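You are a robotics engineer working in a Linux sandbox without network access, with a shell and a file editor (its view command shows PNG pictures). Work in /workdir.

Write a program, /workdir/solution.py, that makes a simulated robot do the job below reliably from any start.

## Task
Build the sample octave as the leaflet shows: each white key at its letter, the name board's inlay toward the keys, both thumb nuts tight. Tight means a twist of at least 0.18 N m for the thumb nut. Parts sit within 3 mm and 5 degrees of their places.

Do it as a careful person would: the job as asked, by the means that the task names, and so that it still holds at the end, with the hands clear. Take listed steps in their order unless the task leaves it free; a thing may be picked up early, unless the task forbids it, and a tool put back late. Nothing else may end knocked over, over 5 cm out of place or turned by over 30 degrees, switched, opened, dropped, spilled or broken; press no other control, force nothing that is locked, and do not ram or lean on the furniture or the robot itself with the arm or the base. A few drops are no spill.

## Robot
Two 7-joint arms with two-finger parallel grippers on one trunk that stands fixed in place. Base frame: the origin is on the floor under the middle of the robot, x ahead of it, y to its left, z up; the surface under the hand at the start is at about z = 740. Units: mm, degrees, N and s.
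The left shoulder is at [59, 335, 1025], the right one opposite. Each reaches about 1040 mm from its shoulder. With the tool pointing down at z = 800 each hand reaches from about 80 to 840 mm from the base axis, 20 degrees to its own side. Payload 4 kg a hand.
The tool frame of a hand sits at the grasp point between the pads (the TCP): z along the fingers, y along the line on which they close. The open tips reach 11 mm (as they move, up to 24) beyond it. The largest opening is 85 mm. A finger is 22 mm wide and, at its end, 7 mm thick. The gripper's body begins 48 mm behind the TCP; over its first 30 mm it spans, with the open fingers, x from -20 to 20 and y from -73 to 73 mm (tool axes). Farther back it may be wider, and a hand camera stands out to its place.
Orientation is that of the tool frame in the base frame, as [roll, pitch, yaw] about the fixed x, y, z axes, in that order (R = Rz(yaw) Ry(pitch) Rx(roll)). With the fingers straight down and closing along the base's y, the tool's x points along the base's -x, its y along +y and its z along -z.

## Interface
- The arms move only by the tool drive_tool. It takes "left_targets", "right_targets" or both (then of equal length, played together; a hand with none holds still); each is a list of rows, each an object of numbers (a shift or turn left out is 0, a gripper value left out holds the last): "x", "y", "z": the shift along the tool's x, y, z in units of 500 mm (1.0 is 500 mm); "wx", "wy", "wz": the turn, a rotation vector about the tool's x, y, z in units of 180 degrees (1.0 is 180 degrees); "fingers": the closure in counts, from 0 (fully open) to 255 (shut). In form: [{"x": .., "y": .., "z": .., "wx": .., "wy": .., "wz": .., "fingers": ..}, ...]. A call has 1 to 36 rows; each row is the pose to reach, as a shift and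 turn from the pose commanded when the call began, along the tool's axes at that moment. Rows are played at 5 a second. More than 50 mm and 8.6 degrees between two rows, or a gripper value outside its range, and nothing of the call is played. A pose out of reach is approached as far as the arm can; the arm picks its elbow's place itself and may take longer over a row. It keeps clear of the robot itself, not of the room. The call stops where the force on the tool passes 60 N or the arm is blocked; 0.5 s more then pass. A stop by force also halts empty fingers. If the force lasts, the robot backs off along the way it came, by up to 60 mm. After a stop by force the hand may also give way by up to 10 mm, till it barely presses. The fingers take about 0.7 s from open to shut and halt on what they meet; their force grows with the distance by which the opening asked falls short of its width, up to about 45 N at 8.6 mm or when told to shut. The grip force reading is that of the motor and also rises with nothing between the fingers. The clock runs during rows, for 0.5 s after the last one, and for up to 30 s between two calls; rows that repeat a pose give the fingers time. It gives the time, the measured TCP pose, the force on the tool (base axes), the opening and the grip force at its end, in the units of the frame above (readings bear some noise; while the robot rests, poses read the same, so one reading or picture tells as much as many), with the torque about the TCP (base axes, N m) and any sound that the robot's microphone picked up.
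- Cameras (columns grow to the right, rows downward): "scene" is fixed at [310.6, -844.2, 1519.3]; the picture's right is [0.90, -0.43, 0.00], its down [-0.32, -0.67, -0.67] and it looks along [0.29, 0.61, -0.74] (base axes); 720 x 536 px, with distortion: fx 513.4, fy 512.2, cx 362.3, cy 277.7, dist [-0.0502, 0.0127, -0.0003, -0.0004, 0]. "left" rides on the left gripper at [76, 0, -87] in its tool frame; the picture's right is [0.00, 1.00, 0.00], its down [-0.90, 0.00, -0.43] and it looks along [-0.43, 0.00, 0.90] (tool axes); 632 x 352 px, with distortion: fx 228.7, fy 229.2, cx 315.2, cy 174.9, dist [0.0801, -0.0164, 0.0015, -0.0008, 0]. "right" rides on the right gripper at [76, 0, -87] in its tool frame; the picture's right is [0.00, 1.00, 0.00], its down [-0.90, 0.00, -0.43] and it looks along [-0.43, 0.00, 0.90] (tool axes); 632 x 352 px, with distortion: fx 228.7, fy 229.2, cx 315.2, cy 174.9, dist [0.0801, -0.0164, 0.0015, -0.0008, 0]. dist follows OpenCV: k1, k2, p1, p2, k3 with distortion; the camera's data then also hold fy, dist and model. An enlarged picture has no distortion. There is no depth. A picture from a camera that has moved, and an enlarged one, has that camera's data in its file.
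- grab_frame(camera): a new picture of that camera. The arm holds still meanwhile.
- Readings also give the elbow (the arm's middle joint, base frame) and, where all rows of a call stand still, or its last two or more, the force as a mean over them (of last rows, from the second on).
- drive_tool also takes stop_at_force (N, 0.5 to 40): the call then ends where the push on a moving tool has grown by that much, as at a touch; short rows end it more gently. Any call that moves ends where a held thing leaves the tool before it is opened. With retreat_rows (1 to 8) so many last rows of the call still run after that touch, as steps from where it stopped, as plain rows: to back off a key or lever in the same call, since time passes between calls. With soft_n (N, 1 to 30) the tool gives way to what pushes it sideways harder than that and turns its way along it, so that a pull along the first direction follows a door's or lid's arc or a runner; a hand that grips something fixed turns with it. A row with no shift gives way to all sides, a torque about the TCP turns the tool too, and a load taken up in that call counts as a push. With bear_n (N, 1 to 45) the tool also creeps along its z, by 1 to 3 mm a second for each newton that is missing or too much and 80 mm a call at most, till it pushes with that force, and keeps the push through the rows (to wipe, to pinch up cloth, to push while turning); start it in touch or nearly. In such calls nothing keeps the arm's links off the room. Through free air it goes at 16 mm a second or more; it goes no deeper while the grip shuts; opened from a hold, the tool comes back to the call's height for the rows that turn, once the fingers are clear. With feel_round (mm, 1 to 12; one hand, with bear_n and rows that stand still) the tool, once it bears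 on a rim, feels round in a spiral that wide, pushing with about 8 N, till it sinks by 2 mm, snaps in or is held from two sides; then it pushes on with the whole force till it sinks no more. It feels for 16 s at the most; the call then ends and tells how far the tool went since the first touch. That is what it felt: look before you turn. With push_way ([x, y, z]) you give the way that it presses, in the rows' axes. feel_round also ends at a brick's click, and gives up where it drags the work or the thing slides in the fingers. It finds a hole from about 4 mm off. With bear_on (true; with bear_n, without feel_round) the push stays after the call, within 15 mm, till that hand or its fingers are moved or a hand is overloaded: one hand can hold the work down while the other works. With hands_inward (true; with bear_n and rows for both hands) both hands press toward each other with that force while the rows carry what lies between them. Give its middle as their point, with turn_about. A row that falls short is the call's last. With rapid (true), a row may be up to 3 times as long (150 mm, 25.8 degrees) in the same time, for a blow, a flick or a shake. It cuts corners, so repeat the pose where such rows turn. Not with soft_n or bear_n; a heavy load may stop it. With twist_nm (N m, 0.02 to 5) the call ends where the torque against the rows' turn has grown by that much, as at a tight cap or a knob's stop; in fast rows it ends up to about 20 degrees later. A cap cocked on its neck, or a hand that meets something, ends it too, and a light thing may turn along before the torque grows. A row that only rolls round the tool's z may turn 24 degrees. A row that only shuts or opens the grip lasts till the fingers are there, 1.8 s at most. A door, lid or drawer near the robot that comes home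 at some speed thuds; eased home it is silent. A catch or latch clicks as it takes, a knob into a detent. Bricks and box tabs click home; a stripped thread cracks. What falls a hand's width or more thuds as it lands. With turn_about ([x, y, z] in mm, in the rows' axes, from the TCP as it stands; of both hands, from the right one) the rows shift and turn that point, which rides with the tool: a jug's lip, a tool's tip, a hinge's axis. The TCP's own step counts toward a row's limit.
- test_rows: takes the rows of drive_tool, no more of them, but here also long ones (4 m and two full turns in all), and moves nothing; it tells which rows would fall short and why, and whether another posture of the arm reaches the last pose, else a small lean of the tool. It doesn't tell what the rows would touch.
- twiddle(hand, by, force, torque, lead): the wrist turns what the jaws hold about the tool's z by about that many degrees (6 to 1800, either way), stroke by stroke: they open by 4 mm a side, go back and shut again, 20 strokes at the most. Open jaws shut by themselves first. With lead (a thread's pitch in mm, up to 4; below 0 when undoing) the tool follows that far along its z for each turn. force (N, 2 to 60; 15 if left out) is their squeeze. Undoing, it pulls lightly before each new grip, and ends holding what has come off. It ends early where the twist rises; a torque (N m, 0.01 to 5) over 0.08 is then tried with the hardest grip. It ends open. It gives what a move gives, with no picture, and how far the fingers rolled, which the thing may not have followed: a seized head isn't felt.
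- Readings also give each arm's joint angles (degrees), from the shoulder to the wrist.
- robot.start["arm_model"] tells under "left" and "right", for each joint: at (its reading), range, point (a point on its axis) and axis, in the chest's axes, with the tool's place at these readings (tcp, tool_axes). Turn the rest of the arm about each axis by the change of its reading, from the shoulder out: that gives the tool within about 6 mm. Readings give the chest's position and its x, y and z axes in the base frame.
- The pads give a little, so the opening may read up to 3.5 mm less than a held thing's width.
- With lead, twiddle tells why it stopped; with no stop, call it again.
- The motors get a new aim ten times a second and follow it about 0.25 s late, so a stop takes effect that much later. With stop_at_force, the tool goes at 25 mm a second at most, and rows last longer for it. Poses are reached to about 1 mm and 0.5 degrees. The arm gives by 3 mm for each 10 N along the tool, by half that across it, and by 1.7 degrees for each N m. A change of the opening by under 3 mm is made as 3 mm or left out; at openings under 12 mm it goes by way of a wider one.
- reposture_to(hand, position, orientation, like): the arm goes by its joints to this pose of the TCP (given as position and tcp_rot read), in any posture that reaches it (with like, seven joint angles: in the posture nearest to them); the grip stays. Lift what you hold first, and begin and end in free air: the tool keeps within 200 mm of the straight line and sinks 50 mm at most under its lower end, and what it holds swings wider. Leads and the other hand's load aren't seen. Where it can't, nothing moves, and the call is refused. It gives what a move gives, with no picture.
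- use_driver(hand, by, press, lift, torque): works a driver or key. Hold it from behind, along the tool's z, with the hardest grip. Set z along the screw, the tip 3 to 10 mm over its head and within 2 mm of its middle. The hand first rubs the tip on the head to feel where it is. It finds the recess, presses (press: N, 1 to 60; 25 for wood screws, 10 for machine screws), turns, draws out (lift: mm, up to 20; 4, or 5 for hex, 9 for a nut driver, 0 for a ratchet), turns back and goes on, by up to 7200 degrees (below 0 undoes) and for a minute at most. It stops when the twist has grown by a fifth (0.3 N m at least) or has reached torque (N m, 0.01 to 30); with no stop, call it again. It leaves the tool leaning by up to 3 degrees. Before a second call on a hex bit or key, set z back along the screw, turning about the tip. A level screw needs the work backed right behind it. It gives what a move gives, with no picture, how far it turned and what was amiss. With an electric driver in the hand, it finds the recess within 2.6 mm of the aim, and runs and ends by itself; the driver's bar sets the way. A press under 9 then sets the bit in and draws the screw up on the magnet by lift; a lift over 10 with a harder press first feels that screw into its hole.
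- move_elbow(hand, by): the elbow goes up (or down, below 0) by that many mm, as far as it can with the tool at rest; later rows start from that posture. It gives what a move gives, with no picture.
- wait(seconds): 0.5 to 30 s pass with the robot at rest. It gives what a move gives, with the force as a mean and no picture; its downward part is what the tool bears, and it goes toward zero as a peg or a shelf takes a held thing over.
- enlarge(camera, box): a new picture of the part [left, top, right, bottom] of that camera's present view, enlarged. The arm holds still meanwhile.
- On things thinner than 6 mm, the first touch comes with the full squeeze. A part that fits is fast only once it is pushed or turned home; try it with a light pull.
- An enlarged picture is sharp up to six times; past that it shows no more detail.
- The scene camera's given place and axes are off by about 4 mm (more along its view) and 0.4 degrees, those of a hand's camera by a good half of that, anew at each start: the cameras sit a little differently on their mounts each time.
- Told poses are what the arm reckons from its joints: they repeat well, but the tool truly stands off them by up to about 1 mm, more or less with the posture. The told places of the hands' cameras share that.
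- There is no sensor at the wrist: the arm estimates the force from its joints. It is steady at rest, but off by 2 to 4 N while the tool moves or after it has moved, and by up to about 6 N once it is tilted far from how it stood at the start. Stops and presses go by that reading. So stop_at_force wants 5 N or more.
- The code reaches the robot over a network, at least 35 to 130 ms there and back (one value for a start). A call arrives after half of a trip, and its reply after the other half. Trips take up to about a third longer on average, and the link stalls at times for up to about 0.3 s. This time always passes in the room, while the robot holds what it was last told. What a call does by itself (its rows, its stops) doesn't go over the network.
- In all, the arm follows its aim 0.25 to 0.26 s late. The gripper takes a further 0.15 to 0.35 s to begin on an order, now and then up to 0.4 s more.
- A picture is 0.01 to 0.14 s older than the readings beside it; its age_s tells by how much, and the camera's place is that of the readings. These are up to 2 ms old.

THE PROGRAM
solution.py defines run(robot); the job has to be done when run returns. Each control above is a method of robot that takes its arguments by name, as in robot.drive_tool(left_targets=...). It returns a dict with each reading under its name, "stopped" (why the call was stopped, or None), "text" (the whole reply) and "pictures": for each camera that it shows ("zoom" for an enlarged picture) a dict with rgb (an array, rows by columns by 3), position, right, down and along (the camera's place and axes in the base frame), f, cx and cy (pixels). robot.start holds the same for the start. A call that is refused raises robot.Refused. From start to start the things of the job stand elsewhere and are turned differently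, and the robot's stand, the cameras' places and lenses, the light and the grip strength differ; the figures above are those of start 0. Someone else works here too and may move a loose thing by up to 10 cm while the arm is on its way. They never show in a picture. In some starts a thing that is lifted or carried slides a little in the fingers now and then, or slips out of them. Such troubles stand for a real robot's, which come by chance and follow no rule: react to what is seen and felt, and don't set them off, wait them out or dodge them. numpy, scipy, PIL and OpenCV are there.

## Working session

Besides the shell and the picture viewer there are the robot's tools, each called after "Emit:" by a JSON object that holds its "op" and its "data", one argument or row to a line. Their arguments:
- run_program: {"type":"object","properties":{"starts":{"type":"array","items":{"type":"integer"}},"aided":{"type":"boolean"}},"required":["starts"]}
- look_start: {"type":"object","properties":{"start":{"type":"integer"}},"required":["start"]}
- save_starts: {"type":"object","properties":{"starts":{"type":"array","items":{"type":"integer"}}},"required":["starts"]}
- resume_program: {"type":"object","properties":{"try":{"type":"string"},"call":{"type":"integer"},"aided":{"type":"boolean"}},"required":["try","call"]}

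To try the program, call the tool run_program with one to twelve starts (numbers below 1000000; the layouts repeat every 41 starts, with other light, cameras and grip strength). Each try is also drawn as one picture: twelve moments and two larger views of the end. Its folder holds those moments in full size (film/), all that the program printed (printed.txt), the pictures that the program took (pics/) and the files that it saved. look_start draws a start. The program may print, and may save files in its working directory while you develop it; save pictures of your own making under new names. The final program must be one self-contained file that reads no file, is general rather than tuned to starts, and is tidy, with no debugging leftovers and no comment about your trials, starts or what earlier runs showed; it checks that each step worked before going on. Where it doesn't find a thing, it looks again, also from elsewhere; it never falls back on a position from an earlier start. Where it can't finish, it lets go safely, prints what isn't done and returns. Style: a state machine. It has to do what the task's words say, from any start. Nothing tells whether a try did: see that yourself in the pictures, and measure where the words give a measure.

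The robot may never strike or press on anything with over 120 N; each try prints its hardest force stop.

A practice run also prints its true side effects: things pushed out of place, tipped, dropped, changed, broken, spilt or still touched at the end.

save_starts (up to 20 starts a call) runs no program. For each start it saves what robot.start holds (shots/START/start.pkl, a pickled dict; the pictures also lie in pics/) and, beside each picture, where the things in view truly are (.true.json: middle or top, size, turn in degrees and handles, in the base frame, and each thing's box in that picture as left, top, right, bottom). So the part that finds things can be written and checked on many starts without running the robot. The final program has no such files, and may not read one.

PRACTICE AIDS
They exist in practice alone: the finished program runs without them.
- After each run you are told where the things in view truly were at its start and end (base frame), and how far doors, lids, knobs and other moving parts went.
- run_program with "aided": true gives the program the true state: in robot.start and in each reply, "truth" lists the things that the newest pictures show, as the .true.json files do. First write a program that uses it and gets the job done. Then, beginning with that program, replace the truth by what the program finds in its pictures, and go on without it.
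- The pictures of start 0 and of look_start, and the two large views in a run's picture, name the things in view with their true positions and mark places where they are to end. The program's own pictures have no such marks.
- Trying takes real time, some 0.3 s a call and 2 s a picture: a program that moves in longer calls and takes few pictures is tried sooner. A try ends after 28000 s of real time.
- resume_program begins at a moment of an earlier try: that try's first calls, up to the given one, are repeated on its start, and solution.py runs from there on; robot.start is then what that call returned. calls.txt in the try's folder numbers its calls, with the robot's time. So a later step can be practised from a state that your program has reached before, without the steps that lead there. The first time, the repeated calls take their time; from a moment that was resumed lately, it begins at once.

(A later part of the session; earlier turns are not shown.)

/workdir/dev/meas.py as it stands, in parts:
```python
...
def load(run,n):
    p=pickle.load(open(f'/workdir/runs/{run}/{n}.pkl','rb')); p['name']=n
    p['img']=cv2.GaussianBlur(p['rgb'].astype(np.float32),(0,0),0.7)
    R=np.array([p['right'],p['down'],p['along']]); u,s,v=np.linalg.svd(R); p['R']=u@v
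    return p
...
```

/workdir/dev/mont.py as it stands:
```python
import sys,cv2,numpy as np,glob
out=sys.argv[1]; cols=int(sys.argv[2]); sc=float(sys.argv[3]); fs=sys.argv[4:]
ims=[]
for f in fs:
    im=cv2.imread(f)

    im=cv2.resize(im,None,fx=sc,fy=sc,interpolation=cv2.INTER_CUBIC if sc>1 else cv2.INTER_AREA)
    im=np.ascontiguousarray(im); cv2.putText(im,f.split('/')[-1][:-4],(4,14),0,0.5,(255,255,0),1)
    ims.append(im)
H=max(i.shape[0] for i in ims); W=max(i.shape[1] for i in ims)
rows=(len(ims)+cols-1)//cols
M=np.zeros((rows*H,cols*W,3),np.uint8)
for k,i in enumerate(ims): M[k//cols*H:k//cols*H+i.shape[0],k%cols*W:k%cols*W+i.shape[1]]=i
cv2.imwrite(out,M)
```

View /tmp/a.png

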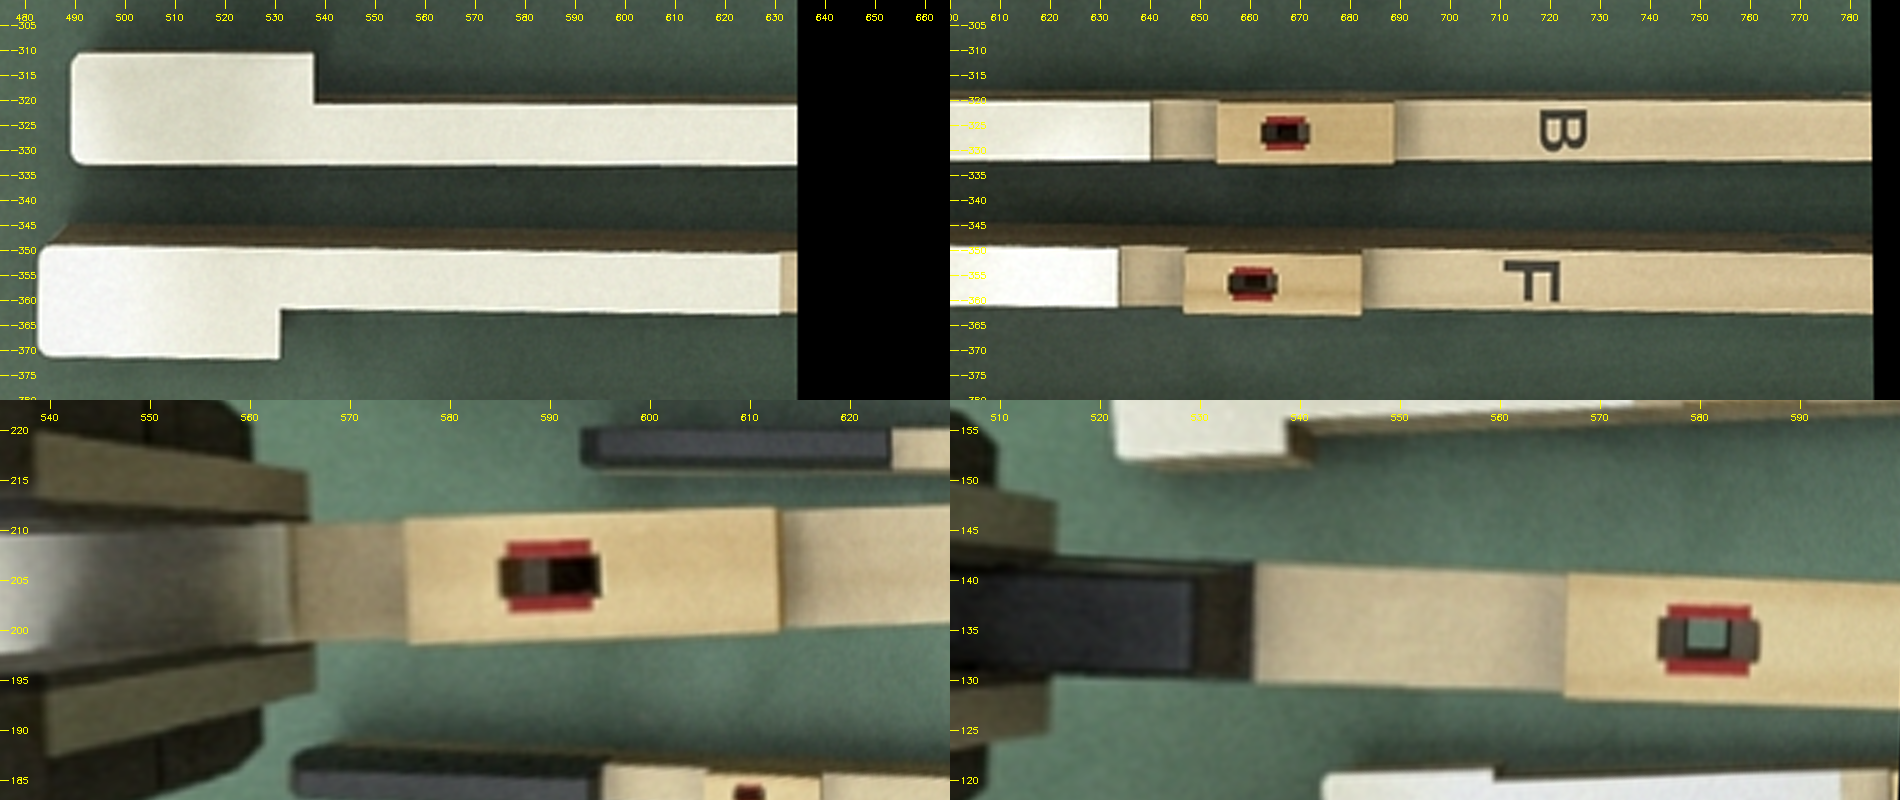

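```bash
cd /workdir && ls && ls dev runs shots | head -100 && cat dev/lib0.py
```

```text
dev
pics
runs
shots
solution.py
start0
dev:
e1.py
fitframe.py
lib0.py
meas.py
mont.py
tri.py

runs:
002_start1
003_start0
004_start0
005_start0
006_start0
007_start0
008_start0
009_start0
009_start11
009_start13
009_start16
009_start3
009_start5
009_start8
009_start9
010_start0
011_start0

shots:
0
1
10
11
12
13
14
15
16
17
18
19
2
3
4
5
6
7
8
9
import numpy as np, cv2, pickle, time
from scipy.spatial.transform import Rotation as Rot
def rpy(a): return Rot.from_euler('xyz',a,degrees=True).as_matrix()
def Rz(a): return Rot.from_euler('z',a,degrees=True).as_matrix()
def Ry(a): return Rot.from_euler('y',a,degrees=True).as_matrix()
def Rx(a): return Rot.from_euler('x',a,degrees=True).as_matrix()
D0=np.diag([1.,-1,-1])
def att(yaw,tilt=0,roll=0): return Rz(yaw)@Rx(roll)@Ry(-tilt)@D0
CAM=np.array([76.,0,-87])
def project(pic,P):
    d=np.atleast_2d(P)-pic['position']
    z=d@pic['along']
    return np.stack([pic['cx']+pic['f']*(d@pic['right'])/z, pic['cy']+pic['f']*(d@pic['down'])/z],-1)
class Bot:
    def __init__(s,robot):
        s.r=robot; s.last=robot.start
    def pose(s,h):
        return np.array(s.last[h+'_position'],float), rpy(s.last[h+'_tcp_rot'])
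    def go(s,h,p=None,R=None,f=None,step=45,hold=0,**kw):
        p0,R0=s.pose(h)
        p=p0 if p is None else np.array(p,float); R=R0 if R is None else R
        d=R0.T@(p-p0); w=Rot.from_matrix(R0.T@R).as_rotvec(degrees=True)
        n=int(max(1,np.ceil(np.linalg.norm(d)/step),np.ceil(np.linalg.norm(w)/8)))
        rows=[]
        for i in list(range(1,n+1))+[n]*hold:
            t=i/n
            r=dict(zip('xyz',map(float,d*t/500))); r.update(zip(('wx','wy','wz'),map(float,w*t/180)))
            if f is not None: r['fingers']=f
            rows.append(r)
        s.last=s.r.drive_tool(**{h+'_targets':rows},**kw)
        if s.last['stopped']: print('STOP',s.last['stopped'])
        e=s.pose(h)[0]-p
        if np.linalg.norm(e)>2: print('short',h,p,e,s.last[h+'_joint angles'])
        return s.last
    def save(s,name,pic):
        cv2.imwrite(name+'.png',pic['rgb'][:,:,::-1]); pickle.dump(pic,open(name+'.pkl','wb'))
    def shot(s,cam,name):
        o=s.r.grab_frame(camera=cam); p=o['pictures'][cam]; p['tool']=s.pose(cam) if cam!='scene' else None; p['hand']=cam; s.save(name,p); return o
    def zoom(s,cam,box,name):
        o=s.r.enlarge(camera=cam,box=box); p=o['pictures']['zoom']; p['hand']=cam; s.save(name,p); return o
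    def zoomat(b,h,P,k,name):
        p,R=b.pose(h); pos=p+R@CAM
        pic=dict(position=pos,right=R@[0,1,0],down=R@[-.902,0,-.431],along=R@[-.431,0,.902],f=228.7,cx=315.2,cy=174.9)
        u,v=project(pic,P)[0]; w,hh=316/k,176/k
        u=np.clip(u,w,632-w); v=np.clip(v,hh,352-hh)
        return b.zoom(h,[int(round(u-w)),int(round(v-hh)),int(round(u+w)),int(round(v+hh))],name)
    def camgo(b,h,c,R,**kw):
        return b.go(h,np.array(c)-R@CAM,R,hold=3,**kw)
    def turn_out(b):
        b.go('left',[480,330,1050],att(-90,0)); b.go('left',[520,330,1020],att(0,25.5))
        b.go('right',[480,-330,1050],att(90,0)); b.go('right',[520,-330,1020],att(0,25.5))
        print(b.last['text'])
    def look(b,h,P,dist,yaw,tilt,roll,k,name):
        R=att(yaw,tilt,roll); al=R@[-.431,0,.902]; dn=R@[-.902,0,-.431]
        d=al-0.12*dn; d/=np.linalg.norm(d)
        b.camgo(h,np.array(P)-d*dist,R)
        b.zoomat(h,P,k,name)
    def both(s,goals,f=None,hold=0):
        legs={};n=1
        for h,(p,R) in goals.items():
            p0,R0=s.pose(h); d=R0.T@(np.array(p)-p0); w=Rot.from_matrix(R0.T@R).as_rotvec(degrees=True)
            legs[h]=d,w; n=int(max(n,np.ceil(np.linalg.norm(d)/45),np.ceil(np.linalg.norm(w)/8)))
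        kw={}
        for h,(d,w) in legs.items():
            kw[h+'_targets']=[dict(zip(('x','y','z','wx','wy','wz'),map(float,np.r_[d*i/n/500,w*i/n/180]))) for i in list(range(1,n+1))+[n]*hold]
        s.last=s.r.drive_tool(**kw)
        if s.last['stopped']: print('STOP',s.last['stopped'])
        for h,(p,R) in goals.items():
            e=s.pose(h)[0]-p
            if np.linalg.norm(e)>2: print('short',h,p,e,s.last[h+'_joint angles'])
    def home(b):
        for h,s in(('right',-1),('left',1)):
            b.last=b.r.reposture_to(hand=h,position=[500,330*s,1030],orientation=[180,-15,0],like=[0,6,0,110,0,48,0])
```

View /workdir/start0/pics/000_scene.png

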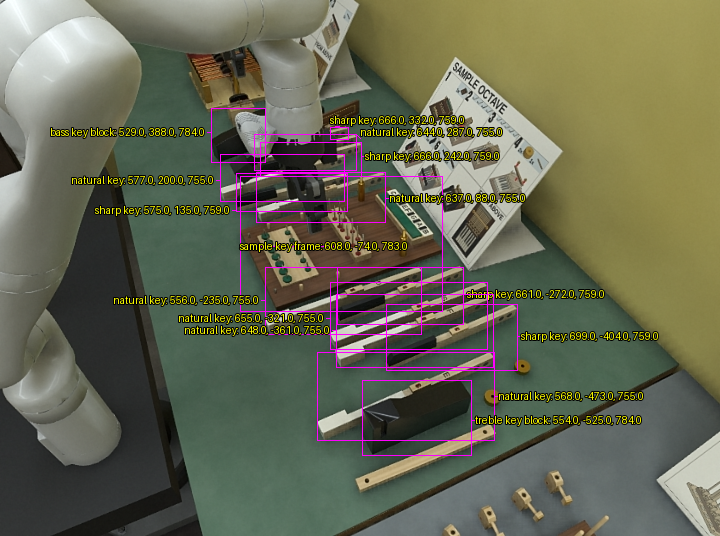

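```bash
cd /workdir && ls runs/009_start0 runs/007_start0 runs/008_start0 runs/006_start0 runs/010_start0 runs/011_start0 | tr '\n' ' ' && python3 dev/mont.py /tmp/m.png 3 1.0 runs/009_start0/s0[0-8].png && cat dev/meas.py
```

```text
runs/006_start0: calls.txt f0.pkl f0.png f1.pkl f1.png f10.pkl f10.png f11.pkl f11.png f2.pkl f2.png f3.pkl f3.png f4.pkl f4.png f5.pkl f5.png f6.pkl f6.png f7.pkl f7.png f8.pkl f8.png f9.pkl f9.png film film.png full0.pkl full0.png pics printed.txt solution.py  runs/007_start0: bb0.pkl bb0.png bb1.pkl bb1.png bb2.pkl bb2.png bb3.pkl bb3.png calls.txt film film.png ka0.pkl ka0.png ka1.pkl ka1.png ka2.pkl ka2.png ka3.pkl ka3.png kb0.pkl kb0.png kb1.pkl kb1.png kb2.pkl kb2.png kb3.pkl kb3.png nb0.pkl nb0.png nb1.pkl nb1.png nb2.pkl nb2.png nb3.pkl nb3.png nut0.pkl nut0.png nut1.pkl nut1.png nut2.pkl nut2.png nut3.pkl nut3.png pics printed.txt sl0.pkl sl0.png sl1.pkl sl1.png sl2.pkl sl2.png sl3.pkl sl3.png solution.py tb0.pkl tb0.png tb1.pkl tb1.png tb2.pkl tb2.png tb3.pkl tb3.png  runs/008_start0: blk0.pkl blk0.png blk1.pkl blk1.png blk2.pkl blk2.png blk_grip.pkl blk_grip.png blk_pre.pkl blk_pre.png blk_side.pkl blk_side.png blk_up.pkl blk_up.png calls.txt film film.png nat0.pkl nat0.png nat1.pkl nat1.png nat2.pkl nat2.png nat_grip.pkl nat_grip.png nat_pre.pkl nat_pre.png nat_side.pkl nat_side.png nat_up.pkl nat_up.png pics printed.txt sh0.pkl sh0.png sh1.pkl sh1.png sh_grip.pkl sh_grip.png sh_pre.pkl sh_pre.png sh_side.pkl sh_side.png sh_up.pkl sh_up.png slip_grip.pkl slip_grip.png slip_pre.pkl slip_pre.png solution.py  runs/009_start0: calls.txt film film.png pics printed.txt s00.pkl s00.png s01.pkl s01.png s02.pkl s02.png s03.pkl s03.png s04.pkl s04.png s05.pkl s05.png s06.pkl s06.png s07.pkl s07.png s08.pkl s08.png s09.pkl s09.png s10.pkl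 s10.png s11.pkl s11.png s12.pkl s12.png s13.pkl s13.png s14.pkl s14.png s15.pkl s15.png s16.pkl s16.png s17.pkl s17.png solution.py  runs/010_start0: calls.txt edge.pkl edge.png film film.png h12.pkl h12.png h25.pkl h25.png h45.pkl h45.png h85.pkl h85.png hside.pkl hside.png nutheld.pkl nutheld.png nutunder.pkl nutunder.png pics printed.txt slip0.pkl slip0.png slip1.pkl slip1.png solution.py  runs/011_start0: calls.txt film film.png nutabove.pkl nutabove.png nuton.pkl nuton.png nutside.pkl nutside.png nutt0.pkl nutt0.png nutt1.pkl nutt1.png nutt2.pkl nutt2.png nutt3.pkl nutt3.png nutunder.pkl nutunder.png pics printed.txt solution.py """offline measuring kit: parametric edge models fitted to several pictures"""
import numpy as np,pickle,cv2
from scipy.spatial.transform import Rotation as Rot
from scipy.optimize import least_squares
from scipy.ndimage import map_coordinates
np.set_printoptions(precision=2,suppress=True,linewidth=160)
def load(run,n):
    p=pickle.load(open(f'/workdir/runs/{run}/{n}.pkl','rb')); p['name']=n
    p['img']=cv2.GaussianBlur(p['rgb'].astype(np.float32),(0,0),0.7)
    R=np.array([p['right'],p['down'],p['along']]); u,s,v=np.linalg.svd(R); p['R']=u@v
    return p
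def cam(p,m=None,j=None):
    C,R=p['position'],p['R']
    if m is not None: C=C+R.T@m[:3]; R=Rot.from_rotvec(np.radians(m[3:6])).as_matrix()@R
    if j is not None: C=C+j[:3]; R=R@Rot.from_rotvec(np.radians(j[3:6])).as_matrix()
    return C,R
def proj(p,c,P):
    q=(np.atleast_2d(P)-c[0])@c[1].T; x=q[:,0]/q[:,2]; y=q[:,1]/q[:,2]
    if 'dist' in p:
        k1,k2,p1,p2,k3=p['dist']; r=x*x+y*y; g=1+k1*r+k2*r*r
        x,y=x*g+2*p1*x*y+p2*(r+2*x*x),y*g+p1*(r+2*y*y)+2*p2*x*y
    return np.stack([p['cx']+p['f']*x,p['cy']+p.get('fy',p['f'])*y],-1)
def seg(a,b,n,out,pol=0):
    a,b=np.array(a,float),np.array(b,float); t=(np.arange(n)+.5)/n; t=.06+.88*t
    return np.hstack([a+np.outer(t,b-a),np.tile((b-a)/np.linalg.norm(b-a),(n,1)),np.tile(out,(n,1)),np.full((n,1),pol)])
def rect(x0,x1,y0,y1,z,n,pol=0,sides='fblr'):
    o=[]
    if 'f' in sides:o.append(seg([x0,y0,z],[x0,y1,z],n,[-1,0,0],pol))
    if 'b' in sides:o.append(seg([x1,y0,z],[x1,y1,z],n,[1,0,0],pol))
    if 'r' in sides:o.append(seg([x0,y0,z],[x1,y0,z],n,[0,-1,0],pol))
    if 'l' in sides:o.append(seg([x0,y1,z],[x1,y1,z],n,[0,1,0],pol))
    return np.vstack(o)
def circ(x,y,z,r,n,pol=0,C=None,zlow=None):
    a=np.arange(n)*2*np.pi/n; c,s=np.cos(a),np.sin(a); Z=np.full(n,float(z))
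    if zlow is not None: Z=np.where((C[0]-x)*c+(C[1]-y)*s>r,zlow,z)
    return np.stack([x+r*c,y+r*s,Z,-s,c,0*a,c,s,0*a,0*a+pol],1)
def cyl(x,y,z0,z1,r,n,C,pol=0):
    d=np.array([C[0]-x,C[1]-y]); D=np.linalg.norm(d); a=np.arctan2(d[1],d[0]); b=np.arccos(min(r/D,1)); o=[]
    for s in(1,-1):
        u=np.array([np.cos(a+s*b),np.sin(a+s*b),0]); q=np.array([x,y,0])+r*u
        o.append(seg(q+[0,0,z0],q+[0,0,z1],n,u,pol))
    return np.vstack(o)
def match(p,c,E,rad,thr=5):
    u=proj(p,c,E[:,:3]); t=proj(p,c,E[:,:3]+.1*E[:,3:6])-u; o=proj(p,c,E[:,:3]+.1*E[:,6:9])-u
    t/=np.linalg.norm(t,axis=1)[:,None]+1e-9; n=np.stack([-t[:,1],t[:,0]],1); n*=np.sign((n*o).sum(1))[:,None]
    s=np.arange(-rad-1,rad+1.01,.5); H,W=p['img'].shape[:2]
    g=u[:,None,None]+s[None,:,None,None]*n[:,None,None]+np.array([-1,0,1])[None,None,:,None]*t[:,None,None]
    prof=np.stack([map_coordinates(p['img'][:,:,k],[g[...,1],g[...,0]],order=1,mode='nearest').mean(2) for k in range(3)],-1)
    d=prof[:,:-2]-prof[:,2:]; s=s[1:-1]
    m=np.where(E[:,9:10]==0,np.linalg.norm(d,axis=2)/1.7,d.mean(2)*E[:,9:10])
    pk=(m[:,1:-1]>=m[:,:-2])&(m[:,1:-1]>m[:,2:])&(m[:,1:-1]>thr)
    sc=np.where(pk,m[:,1:-1]*np.exp(-.5*(s[1:-1]/(rad*.7))**2),0); k=sc.argmax(1)+1; i=np.arange(len(k))
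    a,b_,cc=m[i,k-1],m[i,k],m[i,k+1]; off=s[k]+.25*(a-cc)/(a-2*b_+cc-1e-9)
    ok=(sc.max(1)>0)&(u[:,0]>3)&(u[:,0]<W-4)&(u[:,1]>3)&(u[:,1]<H-4)&(((E[:,:3]-c[0])@c[1][2])>10)
    return u+off[:,None]*n,n,ok
def place(E,R,t):
    return np.hstack([E[:,:3]@R.T+t,E[:,3:6]@R.T,E[:,6:9]@R.T,E[:,9:]])
def draw(p,c,E,sc=2):
    im=cv2.resize(p['rgb'][:,:,::-1],None,fx=sc,fy=sc,interpolation=cv2.INTER_CUBIC)
    for u in proj(p,c,E[:,:3]):
        if abs(u).max()<3000: cv2.circle(im,tuple(np.round(((u+.5)*sc-.5)*16).astype(int)),16,(255,0,255),-1,cv2.LINE_AA,4)
    return im
def fit(pics,model,par,free,rads=(6,4,2.5,2,2),prior={},camf=None):
    """model(par,pic,cam)->world edges"""
    def unpack(x):
        q=dict(par); q.update(zip(free,x)); return q
    x=np.array([par[k] for k in free],float); x0=x.copy()
    for rad in rads:
        q=unpack(x); M=[]
        for p in pics:
            c=camf(q,p); M.append(match(p,c,model(q,p,c),rad))
        def res(x):
            q=unpack(x); r=[]
            for p,(m,n,ok) in zip(pics,M):
                c=camf(q,p); r.append(((proj(p,c,model(q,p,c)[ok,:3])-m[ok])*n[ok]).sum(1))
            r=np.concatenate(r); k=max(rad/4,.4); r=np.sign(r)*k*np.sqrt(np.log1p((r/k)**2))
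            return np.concatenate([r,[(x[i]-x0[i])/prior.get(k,5.)*.5 for i,k in enumerate(free)]])
        o=least_squares(res,x,max_nfev=6); x=o.x
        print('rad',rad,'n',len(o.fun),'med',np.median(abs(o.fun)).round(3))
    sd=np.sqrt(np.diag(np.linalg.inv(o.jac.T@o.jac)))*.4
    return unpack(x),dict(zip(free,sd))
```

View /tmp/m.png

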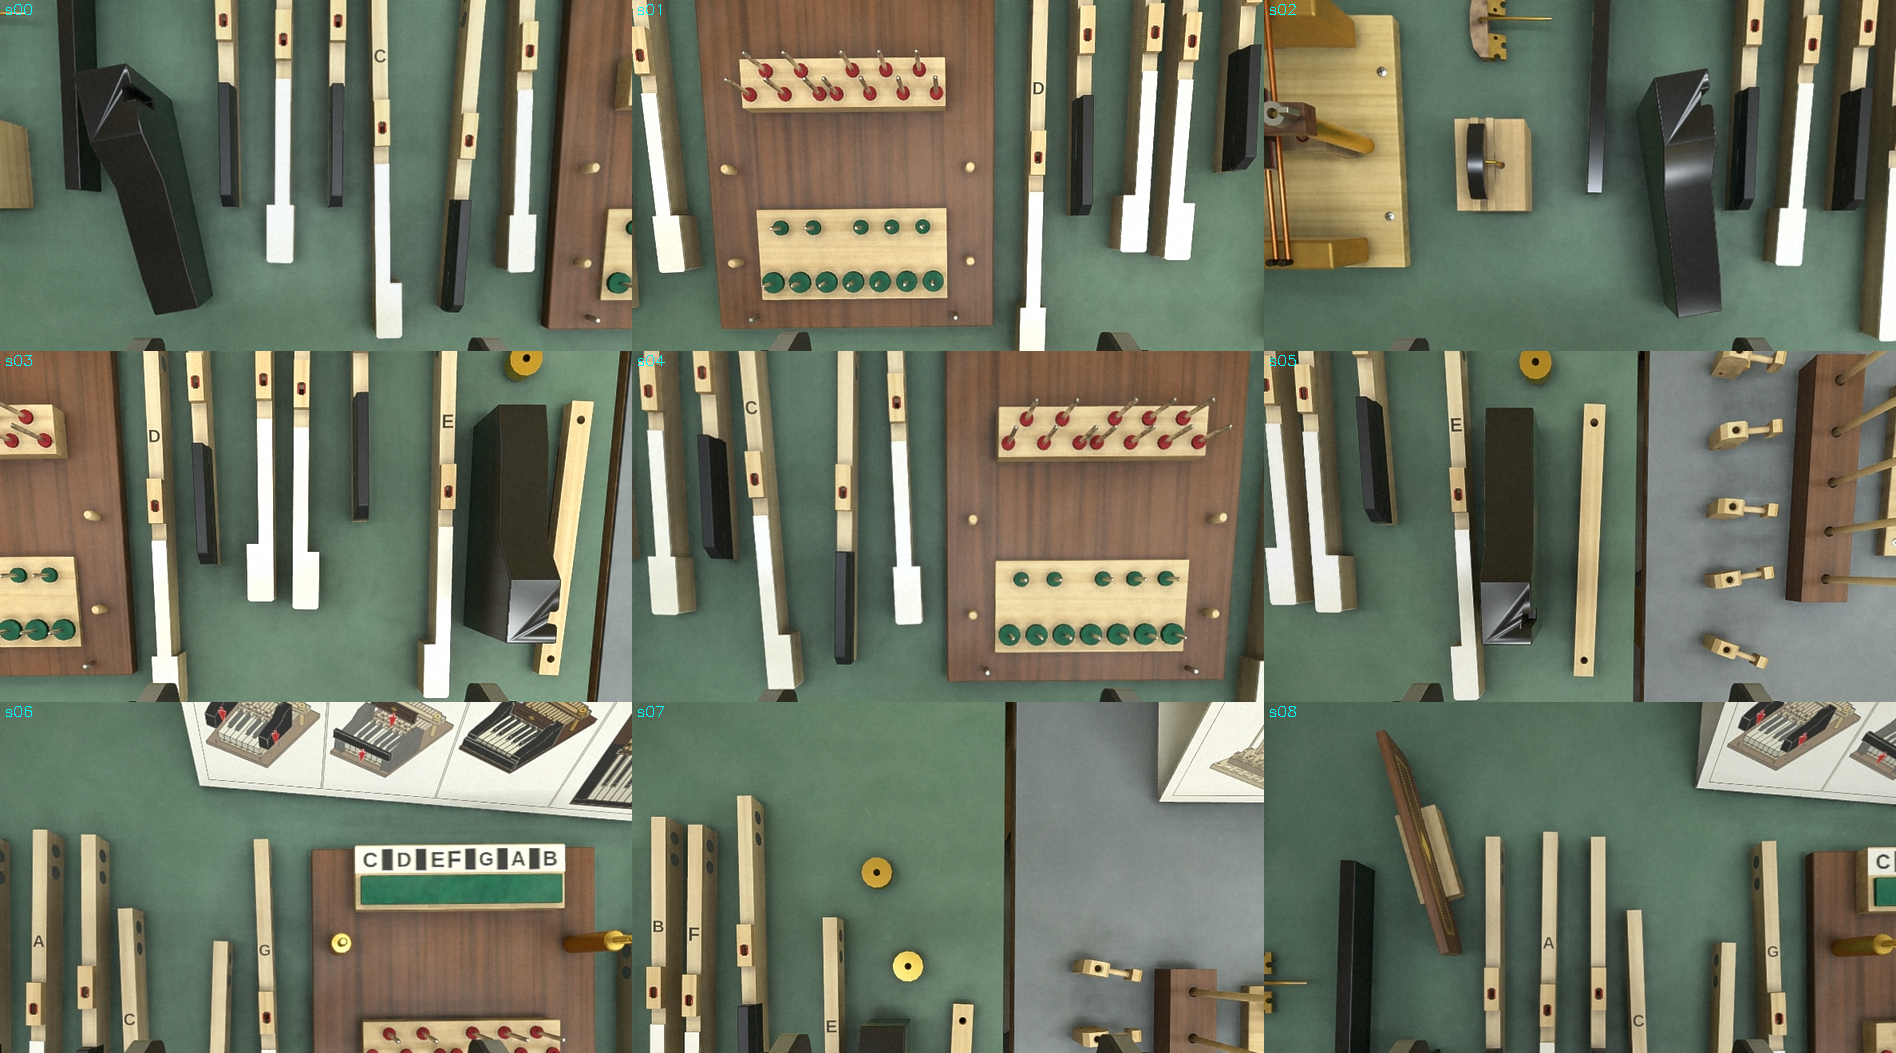

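```bash
cd /workdir && python3 dev/mont.py /tmp/m.png 3 1.0 runs/008_start0/{nat_pre,nat_up,sh_up,blk_up,slip_grip}.png runs/007_start0/{bb0,tb0,tb1,nb0,nb1,nb2,nut0}.png; python3 -c "
import pickle
p=pickle.load(open('runs/009_start0/s00.pkl','rb'));print({k:(v if k!='rgb' else v.shape) for k,v in p.items()})
s=pickle.load(open('shots/0/start.pkl','rb'));print(s['arm_model']['right'])
"
```

```text
{'position': array([ 521.1,  260.6, 1119.9]), 'right': array([-1.0e-04, -1.0e+00, -1.1e-03]), 'down': array([-9.907e-01, -2.000e-04,  1.362e-01]), 'along': array([-0.1362,  0.0011, -0.9907]), 'f': 411.5, 'cx': 314.1, 'cy': 270.3, 'age_s': 0.029, 'rgb': (351, 632, 3), 'hand': 'left'}
{'at': [-29.16, 33.87, -67.3, 88.48, 31.62, 78.84, 139.1], 'range': [[-175.0, 175.0], [-126.0, 126.0], [-175.0, 175.0], [2.0, 145.0], [-175.0, 175.0], [-117.0, 117.0], [-175.0, 175.0]], 'point': [[60.0, -330.0, -128.4], [57.4, -334.7, 0.0], [156.7, -397.4, 174.7], [256.0, -450.0, 352.6], [407.6, -311.6, 315.7], [486.1, -243.5, 295.2], [486.1, -243.4, 127.8]], 'axis': [[0.0, 0.0, 1.0], [0.4872, 0.8733, 0.0], [-0.4867, 0.2716, -0.8303], [-0.4808, 0.7102, 0.5142], [-0.742, -0.642, 0.193], [-0.6544, 0.7562, -0.0003], [-0.0006, -0.0001, 1.0]], 'slides': [False, False, False, False, False, False, False], 'tcp': [486.1, -243.3, -14.3], 'tool_axes': [[-1.0, 0.0004, -0.0006], [0.0004, 1.0, 0.0001], [0.0006, 0.0001, -1.0]]}
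```

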